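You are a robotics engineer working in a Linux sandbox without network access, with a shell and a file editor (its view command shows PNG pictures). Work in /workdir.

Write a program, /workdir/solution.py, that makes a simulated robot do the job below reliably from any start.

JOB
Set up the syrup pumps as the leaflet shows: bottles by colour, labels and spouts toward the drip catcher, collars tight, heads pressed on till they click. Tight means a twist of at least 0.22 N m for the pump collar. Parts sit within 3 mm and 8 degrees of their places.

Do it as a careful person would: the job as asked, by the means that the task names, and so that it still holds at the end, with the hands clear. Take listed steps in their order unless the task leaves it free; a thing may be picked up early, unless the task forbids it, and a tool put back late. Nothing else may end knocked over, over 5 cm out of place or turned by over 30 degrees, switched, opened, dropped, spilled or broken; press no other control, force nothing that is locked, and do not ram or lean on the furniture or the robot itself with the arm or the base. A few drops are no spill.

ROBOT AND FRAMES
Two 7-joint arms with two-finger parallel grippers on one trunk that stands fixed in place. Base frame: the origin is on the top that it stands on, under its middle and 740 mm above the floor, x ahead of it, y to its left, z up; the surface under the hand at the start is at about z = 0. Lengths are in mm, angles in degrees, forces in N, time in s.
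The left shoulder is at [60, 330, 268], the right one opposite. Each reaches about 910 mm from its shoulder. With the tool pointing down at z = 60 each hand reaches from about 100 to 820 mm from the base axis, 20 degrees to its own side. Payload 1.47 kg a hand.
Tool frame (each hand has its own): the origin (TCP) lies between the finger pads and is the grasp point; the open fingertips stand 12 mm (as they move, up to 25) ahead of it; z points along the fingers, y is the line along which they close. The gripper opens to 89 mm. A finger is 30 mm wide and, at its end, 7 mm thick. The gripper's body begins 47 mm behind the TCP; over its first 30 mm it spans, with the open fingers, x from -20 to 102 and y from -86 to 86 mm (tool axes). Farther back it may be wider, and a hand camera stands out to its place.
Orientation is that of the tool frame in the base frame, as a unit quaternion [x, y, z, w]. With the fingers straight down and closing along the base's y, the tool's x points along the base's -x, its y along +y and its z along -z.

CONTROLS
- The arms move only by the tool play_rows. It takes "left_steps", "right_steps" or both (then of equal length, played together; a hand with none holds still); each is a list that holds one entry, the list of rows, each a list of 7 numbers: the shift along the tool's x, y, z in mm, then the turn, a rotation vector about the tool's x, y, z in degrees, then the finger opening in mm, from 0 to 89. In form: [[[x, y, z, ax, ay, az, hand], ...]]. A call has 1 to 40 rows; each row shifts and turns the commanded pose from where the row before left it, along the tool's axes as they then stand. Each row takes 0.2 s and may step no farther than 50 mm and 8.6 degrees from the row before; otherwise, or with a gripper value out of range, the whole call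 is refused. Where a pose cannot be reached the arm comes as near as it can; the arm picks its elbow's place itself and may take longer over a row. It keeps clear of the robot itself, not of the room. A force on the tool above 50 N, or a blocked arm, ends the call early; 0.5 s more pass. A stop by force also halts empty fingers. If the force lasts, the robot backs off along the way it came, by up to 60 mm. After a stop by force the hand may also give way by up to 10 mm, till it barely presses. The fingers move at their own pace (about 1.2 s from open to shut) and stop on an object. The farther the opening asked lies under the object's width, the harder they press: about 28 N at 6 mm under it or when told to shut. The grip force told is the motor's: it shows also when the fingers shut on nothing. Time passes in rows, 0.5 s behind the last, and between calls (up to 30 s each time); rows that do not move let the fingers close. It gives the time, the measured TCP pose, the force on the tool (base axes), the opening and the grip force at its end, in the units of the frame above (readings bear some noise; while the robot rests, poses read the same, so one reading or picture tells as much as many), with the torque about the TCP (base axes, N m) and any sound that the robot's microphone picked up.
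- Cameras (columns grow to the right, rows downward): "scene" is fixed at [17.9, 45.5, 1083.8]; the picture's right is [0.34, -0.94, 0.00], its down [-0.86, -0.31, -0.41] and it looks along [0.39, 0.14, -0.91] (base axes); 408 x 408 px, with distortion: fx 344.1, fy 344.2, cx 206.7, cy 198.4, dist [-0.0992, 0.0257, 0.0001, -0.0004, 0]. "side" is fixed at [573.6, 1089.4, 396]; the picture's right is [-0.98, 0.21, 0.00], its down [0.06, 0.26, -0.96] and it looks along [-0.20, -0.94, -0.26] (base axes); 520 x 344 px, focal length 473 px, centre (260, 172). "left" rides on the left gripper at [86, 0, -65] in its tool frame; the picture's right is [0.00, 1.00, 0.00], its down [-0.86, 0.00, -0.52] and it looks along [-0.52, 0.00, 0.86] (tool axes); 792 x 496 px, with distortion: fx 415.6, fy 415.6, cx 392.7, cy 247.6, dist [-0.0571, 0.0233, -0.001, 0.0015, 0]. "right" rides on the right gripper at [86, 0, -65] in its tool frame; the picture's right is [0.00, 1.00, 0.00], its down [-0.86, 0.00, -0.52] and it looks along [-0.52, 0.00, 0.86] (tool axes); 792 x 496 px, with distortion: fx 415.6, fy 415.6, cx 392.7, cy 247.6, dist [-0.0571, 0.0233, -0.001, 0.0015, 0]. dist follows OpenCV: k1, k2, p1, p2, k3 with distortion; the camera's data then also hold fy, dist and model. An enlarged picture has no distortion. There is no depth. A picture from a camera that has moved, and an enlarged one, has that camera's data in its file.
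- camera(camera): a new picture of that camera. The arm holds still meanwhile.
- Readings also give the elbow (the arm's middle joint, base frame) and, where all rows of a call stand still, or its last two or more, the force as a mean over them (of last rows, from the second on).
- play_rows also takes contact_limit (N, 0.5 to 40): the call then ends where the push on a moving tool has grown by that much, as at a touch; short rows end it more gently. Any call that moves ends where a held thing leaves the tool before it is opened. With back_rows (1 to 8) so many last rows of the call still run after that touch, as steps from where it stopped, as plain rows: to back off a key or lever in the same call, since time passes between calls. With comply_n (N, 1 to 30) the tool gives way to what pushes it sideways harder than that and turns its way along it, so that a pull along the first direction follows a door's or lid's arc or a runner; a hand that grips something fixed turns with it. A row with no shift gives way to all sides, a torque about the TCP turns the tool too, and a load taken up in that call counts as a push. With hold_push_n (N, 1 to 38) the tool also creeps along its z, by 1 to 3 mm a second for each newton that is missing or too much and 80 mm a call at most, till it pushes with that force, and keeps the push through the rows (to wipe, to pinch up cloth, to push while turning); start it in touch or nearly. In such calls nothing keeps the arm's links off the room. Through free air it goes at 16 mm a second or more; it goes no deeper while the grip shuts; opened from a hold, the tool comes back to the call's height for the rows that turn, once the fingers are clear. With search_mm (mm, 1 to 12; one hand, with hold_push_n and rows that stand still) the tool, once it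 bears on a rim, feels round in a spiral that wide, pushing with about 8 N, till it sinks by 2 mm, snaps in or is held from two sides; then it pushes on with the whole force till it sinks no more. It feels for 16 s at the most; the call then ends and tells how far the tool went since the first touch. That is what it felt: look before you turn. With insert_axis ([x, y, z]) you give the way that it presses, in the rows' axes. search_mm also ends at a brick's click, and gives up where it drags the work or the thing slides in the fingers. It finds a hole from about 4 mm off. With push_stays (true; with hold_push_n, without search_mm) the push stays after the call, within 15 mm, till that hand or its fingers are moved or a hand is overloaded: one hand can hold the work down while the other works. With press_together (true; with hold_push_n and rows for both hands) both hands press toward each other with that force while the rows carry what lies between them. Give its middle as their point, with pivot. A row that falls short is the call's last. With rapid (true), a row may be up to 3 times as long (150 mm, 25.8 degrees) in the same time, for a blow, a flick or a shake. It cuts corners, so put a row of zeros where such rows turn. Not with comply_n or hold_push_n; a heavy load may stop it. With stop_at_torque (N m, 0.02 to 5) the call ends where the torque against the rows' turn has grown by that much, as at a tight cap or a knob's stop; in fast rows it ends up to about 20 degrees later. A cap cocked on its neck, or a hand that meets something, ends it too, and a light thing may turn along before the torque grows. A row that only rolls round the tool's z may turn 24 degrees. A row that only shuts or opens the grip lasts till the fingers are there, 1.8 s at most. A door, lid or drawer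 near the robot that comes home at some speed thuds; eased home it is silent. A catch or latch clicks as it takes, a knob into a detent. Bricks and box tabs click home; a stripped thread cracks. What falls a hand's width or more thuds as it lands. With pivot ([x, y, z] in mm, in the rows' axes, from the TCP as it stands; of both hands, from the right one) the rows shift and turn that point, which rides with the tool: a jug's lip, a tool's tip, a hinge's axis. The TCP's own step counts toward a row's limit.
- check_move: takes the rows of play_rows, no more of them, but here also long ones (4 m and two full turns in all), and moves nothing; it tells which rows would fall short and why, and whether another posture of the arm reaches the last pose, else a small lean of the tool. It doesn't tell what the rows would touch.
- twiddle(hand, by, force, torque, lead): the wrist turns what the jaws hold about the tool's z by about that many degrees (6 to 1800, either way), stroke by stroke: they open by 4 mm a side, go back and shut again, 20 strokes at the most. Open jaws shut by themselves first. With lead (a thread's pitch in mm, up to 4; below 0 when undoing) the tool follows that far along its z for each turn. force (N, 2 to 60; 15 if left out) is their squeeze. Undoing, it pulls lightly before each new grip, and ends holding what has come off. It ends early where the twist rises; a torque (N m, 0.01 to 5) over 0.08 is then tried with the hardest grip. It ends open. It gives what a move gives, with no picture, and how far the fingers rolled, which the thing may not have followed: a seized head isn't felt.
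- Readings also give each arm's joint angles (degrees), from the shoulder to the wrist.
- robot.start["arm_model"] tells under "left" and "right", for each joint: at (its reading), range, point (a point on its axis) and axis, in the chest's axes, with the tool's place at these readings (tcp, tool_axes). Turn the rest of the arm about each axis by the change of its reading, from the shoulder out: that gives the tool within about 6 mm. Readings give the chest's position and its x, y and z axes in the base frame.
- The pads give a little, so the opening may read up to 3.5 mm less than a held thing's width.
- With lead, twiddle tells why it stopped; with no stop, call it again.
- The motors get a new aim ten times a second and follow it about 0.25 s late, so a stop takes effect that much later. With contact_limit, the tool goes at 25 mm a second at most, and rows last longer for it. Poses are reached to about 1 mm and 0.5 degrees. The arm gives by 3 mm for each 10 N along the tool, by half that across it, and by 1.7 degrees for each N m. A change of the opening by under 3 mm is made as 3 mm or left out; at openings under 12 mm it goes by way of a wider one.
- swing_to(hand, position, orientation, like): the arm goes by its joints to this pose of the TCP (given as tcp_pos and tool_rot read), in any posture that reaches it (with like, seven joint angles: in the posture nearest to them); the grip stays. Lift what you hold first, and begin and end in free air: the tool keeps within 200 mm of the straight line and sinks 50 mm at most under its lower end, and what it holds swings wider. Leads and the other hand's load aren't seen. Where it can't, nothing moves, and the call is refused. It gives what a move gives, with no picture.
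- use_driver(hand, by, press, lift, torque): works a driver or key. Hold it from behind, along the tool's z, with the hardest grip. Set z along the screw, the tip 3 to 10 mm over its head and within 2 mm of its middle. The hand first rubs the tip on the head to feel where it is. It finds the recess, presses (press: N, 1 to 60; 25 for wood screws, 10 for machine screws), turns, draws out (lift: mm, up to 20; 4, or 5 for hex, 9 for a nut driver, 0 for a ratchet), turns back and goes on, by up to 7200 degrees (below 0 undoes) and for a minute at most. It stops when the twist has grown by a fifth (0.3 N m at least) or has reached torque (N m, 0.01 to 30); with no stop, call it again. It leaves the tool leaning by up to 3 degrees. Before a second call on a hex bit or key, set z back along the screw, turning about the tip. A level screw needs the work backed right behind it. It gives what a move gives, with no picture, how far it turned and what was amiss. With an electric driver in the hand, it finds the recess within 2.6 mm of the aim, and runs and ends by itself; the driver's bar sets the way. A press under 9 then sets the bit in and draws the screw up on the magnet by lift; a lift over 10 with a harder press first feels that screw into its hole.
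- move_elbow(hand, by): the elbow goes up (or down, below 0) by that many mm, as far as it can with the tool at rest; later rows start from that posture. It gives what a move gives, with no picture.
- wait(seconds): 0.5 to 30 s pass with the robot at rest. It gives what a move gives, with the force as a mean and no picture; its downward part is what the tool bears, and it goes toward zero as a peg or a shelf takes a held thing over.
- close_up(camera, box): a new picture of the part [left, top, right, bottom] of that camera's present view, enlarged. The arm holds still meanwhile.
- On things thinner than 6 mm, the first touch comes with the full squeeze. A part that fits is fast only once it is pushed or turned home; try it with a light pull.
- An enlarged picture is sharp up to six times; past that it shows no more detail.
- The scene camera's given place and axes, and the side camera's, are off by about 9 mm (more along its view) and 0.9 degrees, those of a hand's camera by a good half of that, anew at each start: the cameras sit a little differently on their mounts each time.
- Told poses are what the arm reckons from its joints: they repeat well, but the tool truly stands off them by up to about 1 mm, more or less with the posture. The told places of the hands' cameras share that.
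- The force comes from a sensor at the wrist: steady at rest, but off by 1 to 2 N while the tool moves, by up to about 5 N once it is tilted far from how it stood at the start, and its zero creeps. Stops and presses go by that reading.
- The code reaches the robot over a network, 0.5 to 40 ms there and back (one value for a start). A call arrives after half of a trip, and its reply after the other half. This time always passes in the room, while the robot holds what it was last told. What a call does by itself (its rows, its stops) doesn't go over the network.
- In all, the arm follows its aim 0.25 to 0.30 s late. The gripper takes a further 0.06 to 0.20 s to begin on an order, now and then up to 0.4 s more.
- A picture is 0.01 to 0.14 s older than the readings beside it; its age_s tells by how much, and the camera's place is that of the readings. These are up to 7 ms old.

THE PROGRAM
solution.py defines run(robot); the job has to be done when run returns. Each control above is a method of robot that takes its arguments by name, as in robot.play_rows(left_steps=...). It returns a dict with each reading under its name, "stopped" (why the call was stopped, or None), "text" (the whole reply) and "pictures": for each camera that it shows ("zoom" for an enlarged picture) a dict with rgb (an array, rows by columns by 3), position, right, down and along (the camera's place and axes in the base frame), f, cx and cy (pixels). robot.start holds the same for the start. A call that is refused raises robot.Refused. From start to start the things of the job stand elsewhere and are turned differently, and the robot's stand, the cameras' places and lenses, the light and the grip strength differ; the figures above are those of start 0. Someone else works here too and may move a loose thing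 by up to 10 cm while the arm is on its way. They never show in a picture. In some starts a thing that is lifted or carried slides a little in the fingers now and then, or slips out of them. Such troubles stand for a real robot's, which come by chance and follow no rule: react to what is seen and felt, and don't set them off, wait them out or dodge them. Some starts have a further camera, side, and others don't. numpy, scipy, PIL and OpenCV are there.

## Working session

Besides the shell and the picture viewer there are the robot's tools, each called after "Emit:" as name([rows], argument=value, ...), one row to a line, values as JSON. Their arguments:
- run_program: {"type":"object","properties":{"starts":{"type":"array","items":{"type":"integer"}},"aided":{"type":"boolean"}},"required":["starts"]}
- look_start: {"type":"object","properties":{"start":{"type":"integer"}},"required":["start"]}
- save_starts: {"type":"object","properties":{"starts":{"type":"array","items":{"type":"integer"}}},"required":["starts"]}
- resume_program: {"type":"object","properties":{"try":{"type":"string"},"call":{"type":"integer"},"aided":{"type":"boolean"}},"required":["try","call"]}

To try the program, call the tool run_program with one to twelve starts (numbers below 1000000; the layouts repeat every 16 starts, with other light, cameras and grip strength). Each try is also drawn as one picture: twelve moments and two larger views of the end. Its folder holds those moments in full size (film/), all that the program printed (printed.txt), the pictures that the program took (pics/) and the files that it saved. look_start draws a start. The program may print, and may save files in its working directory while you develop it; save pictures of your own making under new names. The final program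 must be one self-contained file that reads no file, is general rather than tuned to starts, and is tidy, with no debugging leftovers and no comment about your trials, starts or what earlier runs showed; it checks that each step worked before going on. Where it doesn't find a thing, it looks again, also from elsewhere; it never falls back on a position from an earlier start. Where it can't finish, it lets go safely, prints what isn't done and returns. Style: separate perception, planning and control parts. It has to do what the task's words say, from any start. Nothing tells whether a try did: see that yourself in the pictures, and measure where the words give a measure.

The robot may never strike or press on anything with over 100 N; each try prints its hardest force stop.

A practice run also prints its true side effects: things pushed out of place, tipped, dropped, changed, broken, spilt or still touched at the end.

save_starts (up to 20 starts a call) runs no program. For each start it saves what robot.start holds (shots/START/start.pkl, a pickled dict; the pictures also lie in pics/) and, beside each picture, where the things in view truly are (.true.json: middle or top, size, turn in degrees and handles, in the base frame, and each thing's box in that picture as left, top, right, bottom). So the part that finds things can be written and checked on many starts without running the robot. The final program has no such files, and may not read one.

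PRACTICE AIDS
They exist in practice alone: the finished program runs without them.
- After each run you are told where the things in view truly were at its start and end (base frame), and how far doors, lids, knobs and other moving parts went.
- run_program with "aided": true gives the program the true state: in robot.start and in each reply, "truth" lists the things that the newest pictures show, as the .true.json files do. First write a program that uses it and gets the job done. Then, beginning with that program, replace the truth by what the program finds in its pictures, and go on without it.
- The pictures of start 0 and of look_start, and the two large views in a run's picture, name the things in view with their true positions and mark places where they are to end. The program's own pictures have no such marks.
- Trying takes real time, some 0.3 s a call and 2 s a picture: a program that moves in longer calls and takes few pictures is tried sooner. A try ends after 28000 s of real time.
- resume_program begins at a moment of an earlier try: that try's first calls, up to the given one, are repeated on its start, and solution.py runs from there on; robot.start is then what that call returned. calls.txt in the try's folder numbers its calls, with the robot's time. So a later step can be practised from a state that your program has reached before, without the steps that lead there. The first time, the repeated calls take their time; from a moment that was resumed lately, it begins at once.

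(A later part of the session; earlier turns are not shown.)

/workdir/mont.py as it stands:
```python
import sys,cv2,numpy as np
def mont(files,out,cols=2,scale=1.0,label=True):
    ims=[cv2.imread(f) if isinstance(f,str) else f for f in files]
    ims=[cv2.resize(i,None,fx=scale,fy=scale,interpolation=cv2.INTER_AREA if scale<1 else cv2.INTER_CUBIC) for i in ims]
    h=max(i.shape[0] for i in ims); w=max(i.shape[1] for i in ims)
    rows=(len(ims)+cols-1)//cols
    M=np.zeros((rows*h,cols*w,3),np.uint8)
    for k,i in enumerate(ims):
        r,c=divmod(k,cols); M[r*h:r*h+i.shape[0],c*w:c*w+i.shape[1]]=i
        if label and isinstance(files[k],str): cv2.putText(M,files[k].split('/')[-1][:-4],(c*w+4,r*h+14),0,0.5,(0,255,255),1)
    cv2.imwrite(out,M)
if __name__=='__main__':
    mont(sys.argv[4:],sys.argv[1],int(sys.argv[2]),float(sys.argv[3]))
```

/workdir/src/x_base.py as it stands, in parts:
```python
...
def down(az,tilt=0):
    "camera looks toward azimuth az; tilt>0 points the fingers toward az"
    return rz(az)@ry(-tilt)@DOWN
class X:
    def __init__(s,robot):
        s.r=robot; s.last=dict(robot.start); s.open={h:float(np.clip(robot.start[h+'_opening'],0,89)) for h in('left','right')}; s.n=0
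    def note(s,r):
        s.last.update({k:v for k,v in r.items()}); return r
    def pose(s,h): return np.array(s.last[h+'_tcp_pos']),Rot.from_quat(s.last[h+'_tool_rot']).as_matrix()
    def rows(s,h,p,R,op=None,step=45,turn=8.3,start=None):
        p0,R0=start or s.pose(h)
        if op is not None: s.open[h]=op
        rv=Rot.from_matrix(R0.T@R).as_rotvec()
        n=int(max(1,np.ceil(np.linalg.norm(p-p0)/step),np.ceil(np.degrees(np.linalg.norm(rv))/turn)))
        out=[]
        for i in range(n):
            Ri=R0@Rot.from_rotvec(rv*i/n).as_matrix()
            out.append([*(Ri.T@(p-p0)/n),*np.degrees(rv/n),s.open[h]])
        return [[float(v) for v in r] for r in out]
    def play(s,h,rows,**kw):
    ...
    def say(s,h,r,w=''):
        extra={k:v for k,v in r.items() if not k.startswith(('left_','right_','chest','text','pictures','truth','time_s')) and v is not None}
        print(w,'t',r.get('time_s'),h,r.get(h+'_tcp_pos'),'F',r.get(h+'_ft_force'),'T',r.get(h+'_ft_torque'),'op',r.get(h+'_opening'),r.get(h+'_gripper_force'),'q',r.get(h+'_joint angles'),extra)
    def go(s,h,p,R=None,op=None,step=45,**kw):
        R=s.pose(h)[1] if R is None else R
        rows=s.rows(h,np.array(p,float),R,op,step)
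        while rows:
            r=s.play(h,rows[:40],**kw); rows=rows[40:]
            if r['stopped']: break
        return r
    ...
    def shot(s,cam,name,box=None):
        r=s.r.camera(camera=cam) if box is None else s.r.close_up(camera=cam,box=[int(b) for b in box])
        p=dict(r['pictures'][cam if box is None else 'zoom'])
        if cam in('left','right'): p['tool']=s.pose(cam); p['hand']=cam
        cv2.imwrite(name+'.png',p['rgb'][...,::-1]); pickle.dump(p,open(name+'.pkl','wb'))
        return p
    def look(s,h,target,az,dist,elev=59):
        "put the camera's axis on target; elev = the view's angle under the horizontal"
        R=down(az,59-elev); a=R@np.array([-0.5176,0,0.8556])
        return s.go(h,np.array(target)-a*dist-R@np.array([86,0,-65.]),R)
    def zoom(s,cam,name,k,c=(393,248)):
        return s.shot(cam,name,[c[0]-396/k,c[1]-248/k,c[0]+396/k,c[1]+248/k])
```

Emit:
run_program(starts=[3], aided=true)

```text
start 3: the program ran to its end; ended at 23 s after 28 calls; force stops 0; side effects: none; picture: runs/003_start3/film.png
truly, at the start (base frame, mm): syrup caddy middle [444.0, 181.0, 17.0], turned -156.0 degrees; drip catcher middle [325.0, -113.0, 9.0], turned -135.0 degrees; syrup bottle middle [410.0, 453.0, 64.0], turned -5.0 degrees; pump body middle [719.0, 392.0, 99.0], turned -137.0 degrees; pump spring middle [186.0, 228.0, 12.0], turned 21.0 degrees; syrup bottle middle [715.0, 598.0, 64.0], turned -125.0 degrees; pump body middle [671.0, 348.0, 99.0], turned -137.0 degrees; pump spring middle [302.0, 250.0, 12.0], turned 72.0 degrees; syrup bottle middle [509.0, 386.0, 64.0], turned -48.0 degrees; pump body middle [623.0, 304.0, 99.0], turned -137.0 degrees; pump spring middle [35.0, 163.0, 12.0], turned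 -126.0 degrees; pump collar middle [195.0, 127.0, 10.0], turned 101.0 degrees; pump collar middle [100.0, 133.0, 10.0], turned -39.0 degrees; pump collar middle [116.0, 55.0, 10.0], turned -85.0 degrees; pump head middle [282.0, 43.0, 14.0], turned -151.0 degrees; pump head middle [204.0, -38.0, 14.0], turned -170.0 degrees
truly, at the end (base frame, mm): syrup caddy middle [444.0, 181.0, 17.0], turned -156.0 degrees; drip catcher middle [325.0, -113.0, 9.0], turned -135.0 degrees; syrup bottle middle [410.0, 453.0, 64.0], turned -5.0 degrees; pump body middle [719.0, 392.0, 99.0], turned -137.0 degrees; pump spring middle [186.0, 228.0, 12.0], turned 21.0 degrees; syrup bottle middle [715.0, 598.0, 64.0], turned -125.0 degrees; pump body middle [671.0, 348.0, 99.0], turned -137.0 degrees; pump spring middle [302.0, 250.0, 12.0], turned 72.0 degrees; syrup bottle middle [509.0, 386.0, 64.0], turned -48.0 degrees; pump body middle [623.0, 304.0, 99.0], turned -137.0 degrees; pump spring middle [35.0, 163.0, 12.0], turned -126.0 degrees; pump collar middle [195.0, 127.0, 10.0], turned 101.0 degrees; pump collar middle [100.0, 133.0, 10.0], turned -39.0 degrees; pump collar middle [116.0, 55.0, 10.0], turned -85.0 degrees; pump head middle [282.0, 43.0, 14.0], turned -151.0 degrees; pump head middle [204.0, -38.0, 14.0], turned -170.0 degrees
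_rot: [0.0, 1.0, -0.001, 0.0]
right_ft_force: [-0.1, 0.1, -0.2]
right_ft_torque: [-0.01, -0.01, -0.01]
right_opening: 88.7
right_gripper_force: 0.0
right_joint angles: [23.1, -43.5, -8.6, 124.0, -6.0, 99.2, -164.1]
right_elbow: [-87.9, -402.0, 516.0]
right joints allow a turn about the tool's z of: [360.0, -100.0]
chest position: [0.0, 0.0, 267.9]
chest axes: [[1.0, 0.0, 0.0], [0.0, 1.0, 0.0], [0.0, 0.0, 1.0]]
[]
play 11 {} real 1.6 t 6.6 left [443.9, 223.6, 249.0] F [-0.1, -0.1, -0.2] T [0.02, -0.01, -0.01] op 88.7 0.0 q [-30.4, -17.6, 46.6, 125.7, 2.3, 69.3, 103.9] {"left joints allow a turn about the tool's z of": [290.0, -120.0]}
play 7 {} real 1.3 t 9.6 left [411.7, 206.8, 250.1] F [-0.2, -0.1, 0.0] T [0.03, -0.03, 0.0] op 88.7 0.1 q [-39.5, -19.7, 54.5, 122.9, 10.5, 79.3, 148.9] {"left joints allow a turn about the tool's z of": [330.0, -90.0]}
play 8 {} real 1.0 t 11.8 left [405.1, 167.8, 248.4] F [-0.1, 0.2, -0.4] T [-0.02, 0.0, 0.01] op 88.7 0.0 q [-77.5, -64.6, 64.3, 118.8, 54.4, 108.5, 175.2] {"left joints allow a turn about the tool's z of": [360.0, -10.0]}
play 7 {} real 0.6 t 13.1 left [413.4, 158.5, 248.6] F [0.0, -0.4, -0.1] T [0.07, 0.01, -0.01] op 88.7 0.1 q [-111.1, -106.7, 37.6, 114.8, 83.1, 154.6, 175.3] {'left hand out of reach, approached as far as the arm can': "row 3 (row 3: the arm would meet the robot's body; short by 3.0 mm and 5.0 degrees)", "left joints allow a turn about the tool's z of": [360.0, 0.0]}
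play 21 {} real 0.4 t 14.0 left [413.3, 158.4, 249.0] F [0.0, -0.3, 0.0] T [0.06, 0.0, 0.0] op 88.7 0.0 q [-111.2, -106.5, 37.8, 114.7, 83.1, 154.7, 175.2] {'left hand out of reach, approached as far as the arm can': 'row 1 (row 1: joint 7 at its end (1 is at the shoulder); short by 4.0 mm and 8.0 degrees)', "left joints allow a turn about the tool's z of": [360.0, 0.0]}
play 13 {} real 2.0 t 17.2 left [395.3, 288.1, 221.1] F [-0.2, -0.2, -0.1] T [0.05, -0.04, 0.01] op 88.7 0.0 q [-94.8, -90.9, 52.8, 138.4, 69.5, 119.3, 58.7] {"left joints allow a turn about the tool's z of": [350.0, -120.0]}
play 6 {} real 1.1 t 19.1 left [484.7, 291.8, 221.9] F [0.2, 0.0, -0.2] T [0.0, 0.02, 0.01] op 88.7 0.1 q [-106.9, -77.9, 64.5, 116.8, 70.3, 114.9, 21.3] {"left joints allow a turn about the tool's z of": [230.0, -150.0]}
play 11 {} real 2.2 t 22.9 left [333.1, 220.8, 221.4] F [0.0, 0.2, 0.6] T [-0.02, 0.01, 0.0] op 88.7 0.0 q [-46.7, -75.0, 48.4, 151.7, 52.8, 87.9, 134.7] {"left joints allow a turn about the tool's z of": [360.0, -20.0]}
```

```bash
cd /workdir; ls runs; cat runs/003*/printed.txt | cut -c1-330
```

```text
002_start3
003_start3
play 8 {} real 1.4 t 3.0 right [300.7, -299.8, 400.1] F [-0.1, 0.1, -0.2] T [-0.01, -0.01, -0.01] op 88.7 0.0 q [23.1, -43.5, -8.6, 124.0, -6.0, 99.2, -164.1] {"right joints allow a turn about the tool's z of": [360.0, -100.0]}
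time_s: 3.0
left_tcp_pos: [417.5, 513.6, 329.4]
left_tool_rot: [0.0, 1.0, 0.0, 0.0]
left_ft_force: [-0.2, 0.0, 0.0]
left_ft_torque: [0.01, -0.04, 0.01]
left_opening: 88.7
left_gripper_force: 0.0
left_joint angles: [-60.1, -17.4, 28.0, 115.8, 8.2, 79.7, 145.4]
left_elbow: [60.3, 280.0, 562.2]
right_tcp_pos: [300.7, -299.8, 400.1]
right_tool_rot: [0.0, 1.0, -0.001, 0.0]
right_ft_force: [-0.1, 0.1, -0.2]
right_ft_torque: [-0.01, -0.01, -0.01]
right_opening: 88.7
right_gripper_force: 0.0
right_joint angles: [23.1, -43.5, -8.6, 124.0, -6.0, 99.2, -164.1]
right_elbow: [-87.9, -402.0, 516.0]
right joints allow a turn about the tool's z of: [360.0, -100.0]
chest position: [0.0, 0.0, 267.9]
chest axes: [[1.0, 0.0, 0.0], [0.0, 1.0, 0.0], [0.0, 0.0, 1.0]]
[]
play 11 {} real 1.6 t 6.6 left [443.9, 223.6, 249.0] F [-0.1, -0.1, -0.2] T [0.02, -0.01, -0.01] op 88.7 0.0 q [-30.4, -17.6, 46.6, 125.7, 2.3, 69.3, 103.9] {"left joints allow a turn about the tool's z of": [290.0, -120.0]}
play 7 {} real 1.3 t 9.6 left [411.7, 206.8, 250.1] F [-0.2, -0.1, 0.0] T [0.03, -0.03, 0.0] op 88.7 0.1 q [-39.5, -19.7, 54.5, 122.9, 10.5, 79.3, 148.9] {"left joints allow a turn about the tool's z of": [330.0, -90.0]}
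play 8 {} real 1.0 t 11.8 left [405.1, 167.8, 248.4] F [-0.1, 0.2, -0.4] T [-0.02, 0.0, 0.01] op 88.7 0.0 q [-77.5, -64.6, 64.3, 118.8, 54.4, 108.5, 175.2] {"left joints allow a turn about the tool's z of": [360.0, -10.0]}
play 7 {} real 0.6 t 13.1 left [413.4, 158.5, 248.6] F [0.0, -0.4, -0.1] T [0.07, 0.01, -0.01] op 88.7 0.1 q [-111.1, -106.7, 37.6, 114.8, 83.1, 154.6, 175.3] {'left hand out of reach, approached as far as the arm can': "row 3 (row 3: the arm would meet the robot's body; short by 3.0 mm and 5.0 degrees)", "left joints allow a tu
play 21 {} real 0.4 t 14.0 left [413.3, 158.4, 249.0] F [0.0, -0.3, 0.0] T [0.06, 0.0, 0.0] op 88.7 0.0 q [-111.2, -106.5, 37.8, 114.7, 83.1, 154.7, 175.2] {'left hand out of reach, approached as far as the arm can': 'row 1 (row 1: joint 7 at its end (1 is at the shoulder); short by 4.0 mm and 8.0 degrees)', "left joints allow a
play 13 {} real 2.0 t 17.2 left [395.3, 288.1, 221.1] F [-0.2, -0.2, -0.1] T [0.05, -0.04, 0.01] op 88.7 0.0 q [-94.8, -90.9, 52.8, 138.4, 69.5, 119.3, 58.7] {"left joints allow a turn about the tool's z of": [350.0, -120.0]}
play 6 {} real 1.1 t 19.1 left [484.7, 291.8, 221.9] F [0.2, 0.0, -0.2] T [0.0, 0.02, 0.01] op 88.7 0.1 q [-106.9, -77.9, 64.5, 116.8, 70.3, 114.9, 21.3] {"left joints allow a turn about the tool's z of": [230.0, -150.0]}
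play 11 {} real 2.2 t 22.9 left [333.1, 220.8, 221.4] F [0.0, 0.2, 0.6] T [-0.02, 0.01, 0.0] op 88.7 0.0 q [-46.7, -75.0, 48.4, 151.7, 52.8, 87.9, 134.7] {"left joints allow a turn about the tool's z of": [360.0, -20.0]}
```

```bash
cd /workdir/runs/003*; python3 ../../mont.py ../../v/m.png 2 1 cad0.png cadz1.png cad2.png cadz5.png cadz6.png cad7.png sidez.png side.png
```

```text
(no output)
```

View /workdir/v/m.png

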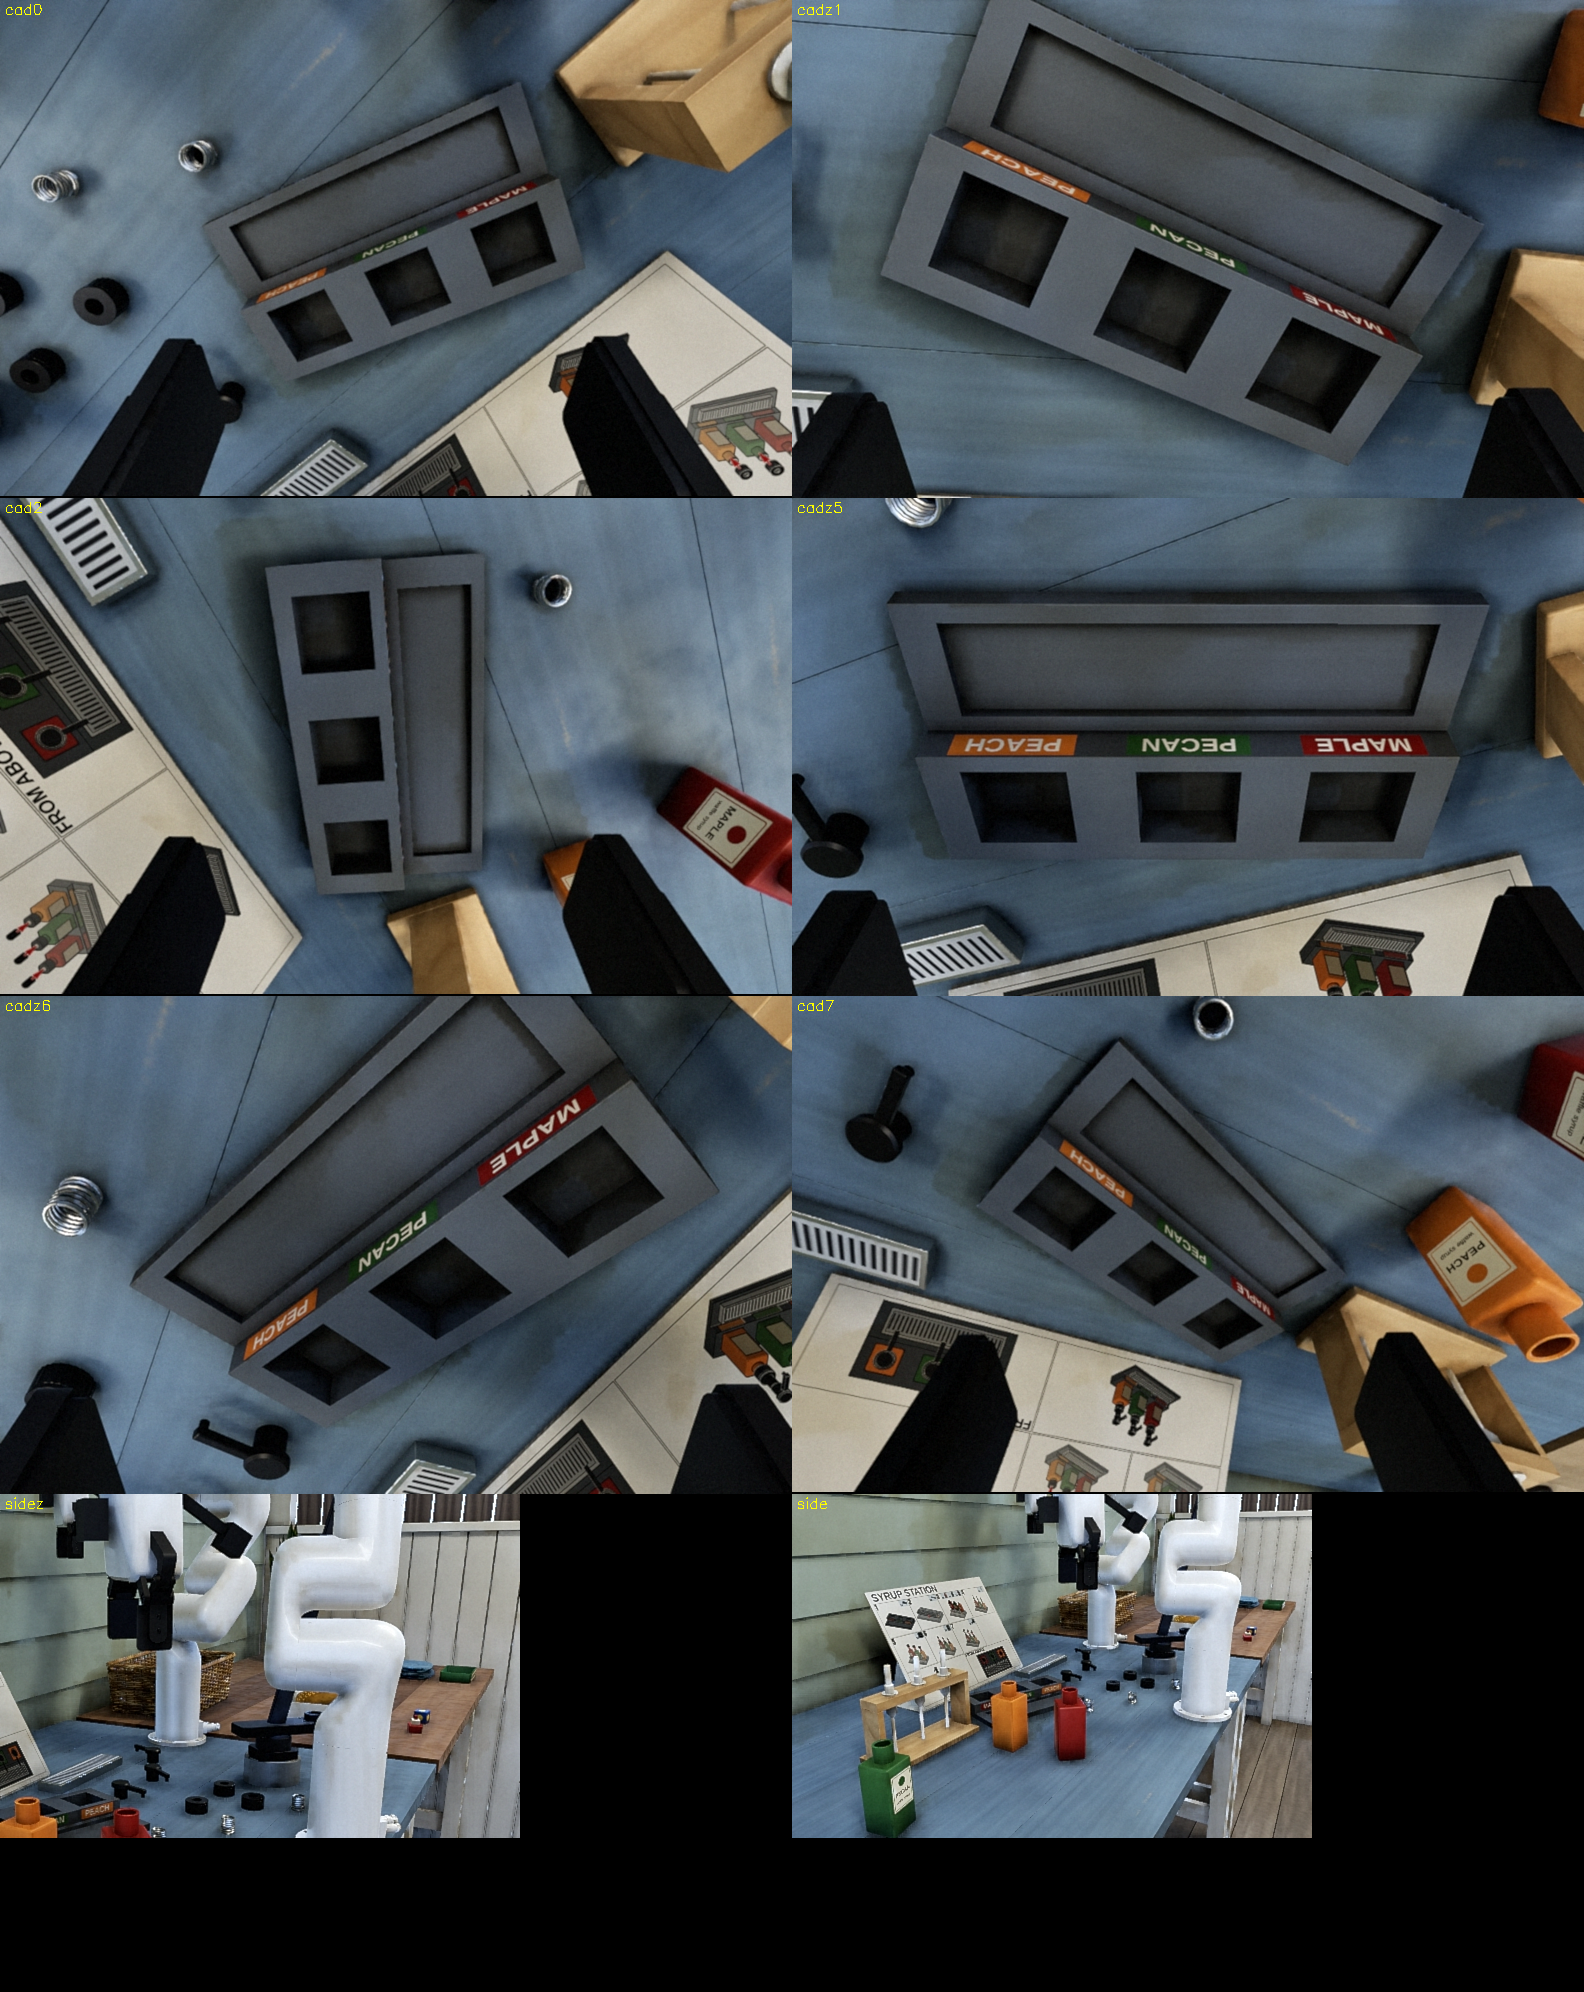

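```bash
cd /workdir; python3 - <<'E'
s=open('src/x_base.py').read()
s=s.replace('''class X:''','''SH={'left':np.array([60,330.]),'right':np.array([60,-330.])}
def split(R):
    z=R[:,2]; ax=np.cross([0,0,-1.],z); n=np.linalg.norm(ax)
    tv=ax/n*np.arctan2(n,-z[2]) if n>1e-9 else np.zeros(3)
    R0=Rot.from_rotvec(-tv).as_matrix()@R
    return np.degrees(np.arctan2(-R0[1,0],-R0[0,0])),tv
def bearing(h,p,R):
    d=(p-R[:,2]*247)[:2]-SH[h]; return np.degrees(np.arctan2(d[1],d[0]))
class X:''')
s=s.replace('''        rv=Rot.from_matrix(R0.T@R).as_rotvec()
        n=int(max(1,np.ceil(np.linalg.norm(p-p0)/step),np.ceil(np.degrees(np.linalg.norm(rv))/turn)))
        out=[]
        for i in range(n):
            Ri=R0@Rot.from_rotvec(rv*i/n).as_matrix()
            out.append([*(Ri.T@(p-p0)/n),*np.degrees(rv/n),s.open[h]])
''','''        a0,t0=split(R0); a1,t1=split(R); b0=bearing(h,p0,R0); b1=bearing(h,p,R)
        da=(a1-b1)%360-(a0-b0)%360+(b1-b0+180)%360-180
        if np.linalg.norm(p-p0)<30 and abs((da+180)%360-180)<10: da=(da+180)%360-180
        n=int(max(1,np.ceil(np.linalg.norm(p-p0)/step),np.ceil((abs(da)+np.degrees(np.linalg.norm(t1-t0)))/turn)))
        out=[]; Rp=R0
        for i in range(1,n+1):
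            Ri=Rot.from_rotvec(t0+(t1-t0)*i/n).as_matrix()@down(a0+da*i/n)
            out.append([*(Rp.T@(p-p0)/n),*Rot.from_matrix(Rp.T@Ri).as_rotvec(degrees=True),s.open[h]]); Rp=Ri
''')
s=s.replace("'truth','time_s')","'truth','time_s','left joints','right joints')")
s=s.replace("print(w,'t',","print(w,'el',r.get(h+'_elbow'),'t',")
open('src/x_base.py','w').write(s)
E
cat > /tmp/e.py <<'E'
def run(robot):
    x=X(robot)
    x.go('right',[300,-300,400],down(-90))
    def v(name,t,az,d,el,k,h='left'):
        x.look(h,t,az,d,el); x.shot(h,name); x.zoom(h,name+'z',k)
    for k,(az,el) in enumerate([(-90,70),(-40,55),(-150,60),(160,70),(90,60),(40,75)]):
        v(f'cad{k}',[444,181,20],az,340,el,1.7)
    v('bot0',[410,453,64],-70,330,45,2.2)
    v('body0',[623,304,110],60,300,35,2)
    v('body1',[623,304,150],60,300,35,5)
    v('body2',[671,348,80],-47,350,35,2.5)
    x.go('left',[400,300,350],down(-90))
    v('spr0',[302,250,12],-90,230,35,6)
    v('spr1',[302,250,12],-90,230,80,6)
    v('head0',[282,43,14],-150,230,35,4)
    v('head1',[282,43,14],-150,230,85,4)
    v('col0',[195,127,10],-150,230,35,6)
    v('col1',[195,127,10],-150,230,85,6)
    v('post0',[0,0,100],-150,400,40,1.5)
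    v('post1',[0,0,100],-120,400,45,1.5)
    v('cat0',[325,-113,10],-120,300,75,2)
    v('cat1',[325,-113,10],-120,330,45,2)
E
cat src/x_base.py /tmp/e.py > solution.py
```

```text
(no output)
```

Emit:
run_program(starts=[3])

```text
start 3: the program ran to its end; ended at 67 s after 62 calls; force stops 0; side effects: none; picture: runs/004_start3/film.png
truly, at the start (base frame, mm): syrup caddy middle [444.0, 181.0, 17.0], turned -156.0 degrees; drip catcher middle [325.0, -113.0, 9.0], turned -135.0 degrees; syrup bottle middle [410.0, 453.0, 64.0], turned -5.0 degrees; pump body middle [719.0, 392.0, 99.0], turned -137.0 degrees; pump spring middle [186.0, 228.0, 12.0], turned 21.0 degrees; syrup bottle middle [715.0, 598.0, 64.0], turned -125.0 degrees; pump body middle [671.0, 348.0, 99.0], turned -137.0 degrees; pump spring middle [302.0, 250.0, 12.0], turned 72.0 degrees; syrup bottle middle [509.0, 386.0, 64.0], turned -48.0 degrees; pump body middle [623.0, 304.0, 99.0], turned -137.0 degrees; pump spring middle [35.0, 163.0, 12.0], turned -126.0 degrees; pump collar middle [195.0, 127.0, 10.0], turned 101.0 degrees; pump collar middle [100.0, 133.0, 10.0], turned -39.0 degrees; pump collar middle [116.0, 55.0, 10.0], turned -85.0 degrees; pump head middle [282.0, 43.0, 14.0], turned -151.0 degrees; pump head middle [204.0, -38.0, 14.0], turned -170.0 degrees
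truly, at the end (base frame, mm): syrup caddy middle [444.0, 181.0, 17.0], turned -156.0 degrees; drip catcher middle [325.0, -113.0, 9.0], turned -135.0 degrees; syrup bottle middle [410.0, 453.0, 64.0], turned -5.0 degrees; pump body middle [719.0, 392.0, 99.0], turned -137.0 degrees; pump spring middle [186.0, 228.0, 12.0], turned 21.0 degrees; syrup bottle middle [715.0, 598.0, 64.0], turned -125.0 degrees; pump body middle [671.0, 348.0, 99.0], turned -137.0 degrees; pump spring middle [302.0, 250.0, 12.0], turned 72.0 degrees; syrup bottle middle [509.0, 386.0, 64.0], turned -48.0 degrees; pump body middle [623.0, 304.0, 99.0], turned -137.0 degrees; pump spring middle [35.0, 163.0, 12.0], turned -126.0 degrees; pump collar middle [195.0, 127.0, 10.0], turned 101.0 degrees; pump collar middle [100.0, 133.0, 10.0], turned -39.0 degrees; pump collar middle [116.0, 55.0, 10.0], turned -85.0 degrees; pump head middle [282.0, 43.0, 14.0], turned -151.0 degrees; pump head middle [204.0, -38.0, 14.0], turned -170.0 degrees
3.0] t 33.1 left [552.4, 181.3, 257.2] F [0.1, -0.1, -0.6] T [0.04, -0.02, 0.0] op 88.7 0.1 q [-12.3, 7.8, 41.2, 107.4, -31.1, 69.4, -79.5] {}
play 1 {} real 0.5 el [137.0, 311.2, 555.1] t 34.0 left [552.1, 182.0, 296.5] F [-0.5, 0.4, 0.2] T [-0.05, -0.06, -0.03] op 88.7 0.1 q [-12.2, 6.2, 41.2, 102.8, -29.0, 74.3, -82.7] {}
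play 36 {} real 4.4 el [113.0, 357.9, 560.0] t 41.8 left [547.9, 480.9, 255.5] F [0.0, -0.1, 0.1] T [0.03, 0.01, 0.0] op 88.7 0.1 q [-42.6, 1.5, 16.7, 114.6, 26.4, 59.4, 94.5] {}
play 9 {} real 1.3 el [-22.9, 248.1, 542.2] t 44.3 left [398.4, 300.5, 349.0] F [0.2, 0.2, -0.3] T [-0.01, 0.03, 0.0] op 88.7 0.0 q [-32.7, -31.8, 27.7, 122.4, 13.9, 85.9, 80.5] {}
play 6 {} real 1.2 el [-30.0, 268.2, 545.0] t 46.3 left [301.9, 333.4, 119.3] F [-0.1, -0.2, 0.0] T [0.05, -0.01, 0.01] op 88.7 0.1 q [-29.7, -31.4, 10.7, 164.7, 32.7, 60.5, 49.1] {}
play 6 {} real 1.1 el [-103.9, 208.1, 484.1] t 48.2 left [302.6, 233.4, 146.7] F [0.1, -0.2, -0.1] T [0.02, 0.02, 0.0] op 88.7 0.0 q [-23.9, -48.0, 58.3, 155.3, 21.5, 65.3, 99.9] {}
play 12 {} real 1.7 el [118.1, 309.8, 558.9] t 51.2 left [353.6, 84.1, 121.8] F [0.0, -0.2, 0.0] T [0.03, 0.02, -0.01] op 88.7 0.0 q [-23.9, 2.6, 53.4, 134.1, 21.8, 58.6, 45.4] {}
play 7 {} real 1.2 el [-133.0, 250.0, 479.9] t 53.3 left [257.5, 29.6, 146.5] F [0.1, -0.5, 0.2] T [0.08, 0.04, 0.04] op 88.7 0.0 q [-8.4, -46.0, 76.4, 144.9, 23.3, 52.7, 77.3] {}
play 7 {} real 1.2 el [-3.0, 296.9, 557.0] t 55.3 left [268.3, 168.2, 116.8] F [0.0, 0.0, 0.1] T [0.01, -0.01, 0.01] op 88.7 0.2 q [-6.4, -21.7, 29.4, 155.0, 32.2, 64.9, 30.4] {}
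play 7 {} real 1.2 el [-204.1, 378.0, 397.0] t 57.4 left [170.4, 113.8, 142.1] F [-0.1, 0.4, -0.5] T [-0.03, -0.06, -0.03] op 88.7 0.2 q [20.6, -68.2, 65.7, 161.5, 34.1, 68.3, 75.9] {}
play 6 {} real 1.5 el [-118.1, 346.9, 506.1] t 60.0 left [177.8, 100.4, 322.9] F [0.1, -0.2, -0.2] T [0.05, 0.03, -0.01] op 88.7 0.1 q [11.6, -46.1, 21.4, 136.0, 31.0, 98.8, 57.1] {}
play 5 {} real 1.2 el [-212.8, 354.1, 384.0] t 62.5 left [93.2, 160.4, 341.2] F [-0.1, -0.1, -0.1] T [0.03, -0.01, 0.0] op 88.7 0.0 q [8.0, -76.8, 15.8, 143.1, 31.6, 114.6, 84.2] {}
play 9 {} real 1.2 el [-24.1, 115.9, 456.9] t 65.1 left [332.4, -100.4, 212.0] F [0.2, 0.3, -0.1] T [-0.03, 0.02, 0.0] op 88.7 0.1 q [-55.3, -48.8, 95.4, 98.0, 33.3, 82.1, 94.8] {}
play 4 {} real 0.7 el [31.0, 197.9, 532.9] t 66.5 left [392.4, 3.6, 199.4] F [0.1, 0.1, -0.5] T [-0.01, 0.03, 0.0] op 88.7 0.1 q [-55.1, -26.2, 84.9, 121.5, 44.4, 68.1, 69.2] {}
```

```bash
cd /workdir; cat runs/004*/printed.txt | sed 's/F \[.*op/op/' | cut -c1-300
```

```text
play 11 {} real 1.5 el [-99.0, -351.2, 519.1] t 2.8 right [300.2, -300.3, 400.5] op 88.7 0.0 q [7.5, -42.8, -0.2, 124.1, -0.1, 98.7, -82.9] {}
play 13 {} real 1.7 el [30.1, 269.0, 558.1] t 6.0 left [443.5, 225.7, 259.1] op 88.7 0.1 q [-30.5, -18.1, 46.2, 124.4, 2.4, 71.1, 103.1] {}
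play 8 {} real 1.1 el [-73.9, 217.9, 509.0] t 8.2 left [363.5, 249.2, 239.1] op 88.7 0.1 q [-29.9, -43.9, 35.5, 145.7, 28.2, 71.2, 129.2] {}
play 14 {} real 1.7 el [106.9, 316.1, 562.0] t 11.7 left [518.7, 223.0, 246.8] op 88.7 0.0 q [-21.0, -0.8, 34.2, 114.7, -0.2, 65.6, 43.0] {}
play 8 {} real 1.3 el [41.0, 297.1, 563.1] t 13.9 left [486.5, 166.0, 258.5] op 88.7 0.2 q [-12.7, -13.7, 31.7, 127.2, 8.5, 53.6, -5.4] {}
play 10 {} real 1.5 el [75.9, 302.9, 564.0] t 16.6 left [444.2, 94.6, 247.8] op 88.7 0.1 q [-1.5, -5.8, 31.3, 119.2, 4.5, 65.0, -62.3] {}
play 8 {} real 1.1 el [68.1, 313.9, 565.0] t 18.8 left [424.6, 165.3, 262.4] op 88.7 0.0 q [-2.6, -8.3, 18.1, 119.2, 16.0, 78.4, -129.4] {}
play 33 {} real 3.8 el [66.0, 317.9, 565.2] t 26.1 left [362.9, 579.8, 254.4] op 88.7 0.0 q [-59.9, -11.4, 12.4, 124.0, 15.3, 74.3, 57.1] {}
play 32 {} real 3.5 el [145.0, 313.0, 553.0] t 33.1 left [552.4, 181.3, 257.2] op 88.7 0.1 q [-12.3, 7.8, 41.2, 107.4, -31.1, 69.4, -79.5] {}
play 1 {} real 0.5 el [137.0, 311.2, 555.1] t 34.0 left [552.1, 182.0, 296.5] op 88.7 0.1 q [-12.2, 6.2, 41.2, 102.8, -29.0, 74.3, -82.7] {}
play 36 {} real 4.4 el [113.0, 357.9, 560.0] t 41.8 left [547.9, 480.9, 255.5] op 88.7 0.1 q [-42.6, 1.5, 16.7, 114.6, 26.4, 59.4, 94.5] {}
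play 9 {} real 1.3 el [-22.9, 248.1, 542.2] t 44.3 left [398.4, 300.5, 349.0] op 88.7 0.0 q [-32.7, -31.8, 27.7, 122.4, 13.9, 85.9, 80.5] {}
play 6 {} real 1.2 el [-30.0, 268.2, 545.0] t 46.3 left [301.9, 333.4, 119.3] op 88.7 0.1 q [-29.7, -31.4, 10.7, 164.7, 32.7, 60.5, 49.1] {}
play 6 {} real 1.1 el [-103.9, 208.1, 484.1] t 48.2 left [302.6, 233.4, 146.7] op 88.7 0.0 q [-23.9, -48.0, 58.3, 155.3, 21.5, 65.3, 99.9] {}
play 12 {} real 1.7 el [118.1, 309.8, 558.9] t 51.2 left [353.6, 84.1, 121.8] op 88.7 0.0 q [-23.9, 2.6, 53.4, 134.1, 21.8, 58.6, 45.4] {}
play 7 {} real 1.2 el [-133.0, 250.0, 479.9] t 53.3 left [257.5, 29.6, 146.5] op 88.7 0.0 q [-8.4, -46.0, 76.4, 144.9, 23.3, 52.7, 77.3] {}
play 7 {} real 1.2 el [-3.0, 296.9, 557.0] t 55.3 left [268.3, 168.2, 116.8] op 88.7 0.2 q [-6.4, -21.7, 29.4, 155.0, 32.2, 64.9, 30.4] {}
play 7 {} real 1.2 el [-204.1, 378.0, 397.0] t 57.4 left [170.4, 113.8, 142.1] op 88.7 0.2 q [20.6, -68.2, 65.7, 161.5, 34.1, 68.3, 75.9] {}
play 6 {} real 1.5 el [-118.1, 346.9, 506.1] t 60.0 left [177.8, 100.4, 322.9] op 88.7 0.1 q [11.6, -46.1, 21.4, 136.0, 31.0, 98.8, 57.1] {}
play 5 {} real 1.2 el [-212.8, 354.1, 384.0] t 62.5 left [93.2, 160.4, 341.2] op 88.7 0.0 q [8.0, -76.8, 15.8, 143.1, 31.6, 114.6, 84.2] {}
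play 9 {} real 1.2 el [-24.1, 115.9, 456.9] t 65.1 left [332.4, -100.4, 212.0] op 88.7 0.1 q [-55.3, -48.8, 95.4, 98.0, 33.3, 82.1, 94.8] {}
play 4 {} real 0.7 el [31.0, 197.9, 532.9] t 66.5 left [392.4, 3.6, 199.4] op 88.7 0.1 q [-55.1, -26.2, 84.9, 121.5, 44.4, 68.1, 69.2] {}
```

```bash
cd /workdir/runs/004*; python3 ../../mont.py ../../v/m.png 2 1 bot0z.png body0z.png body1z.png body2z.png spr0z.png spr1z.png head0z.png head1z.png;  python3 ../../mont.py ../../v/m2.png 2 1 col0z.png col1z.png post0.png post1.png cat0z.png cat1z.png
```

```text
(no output)
```

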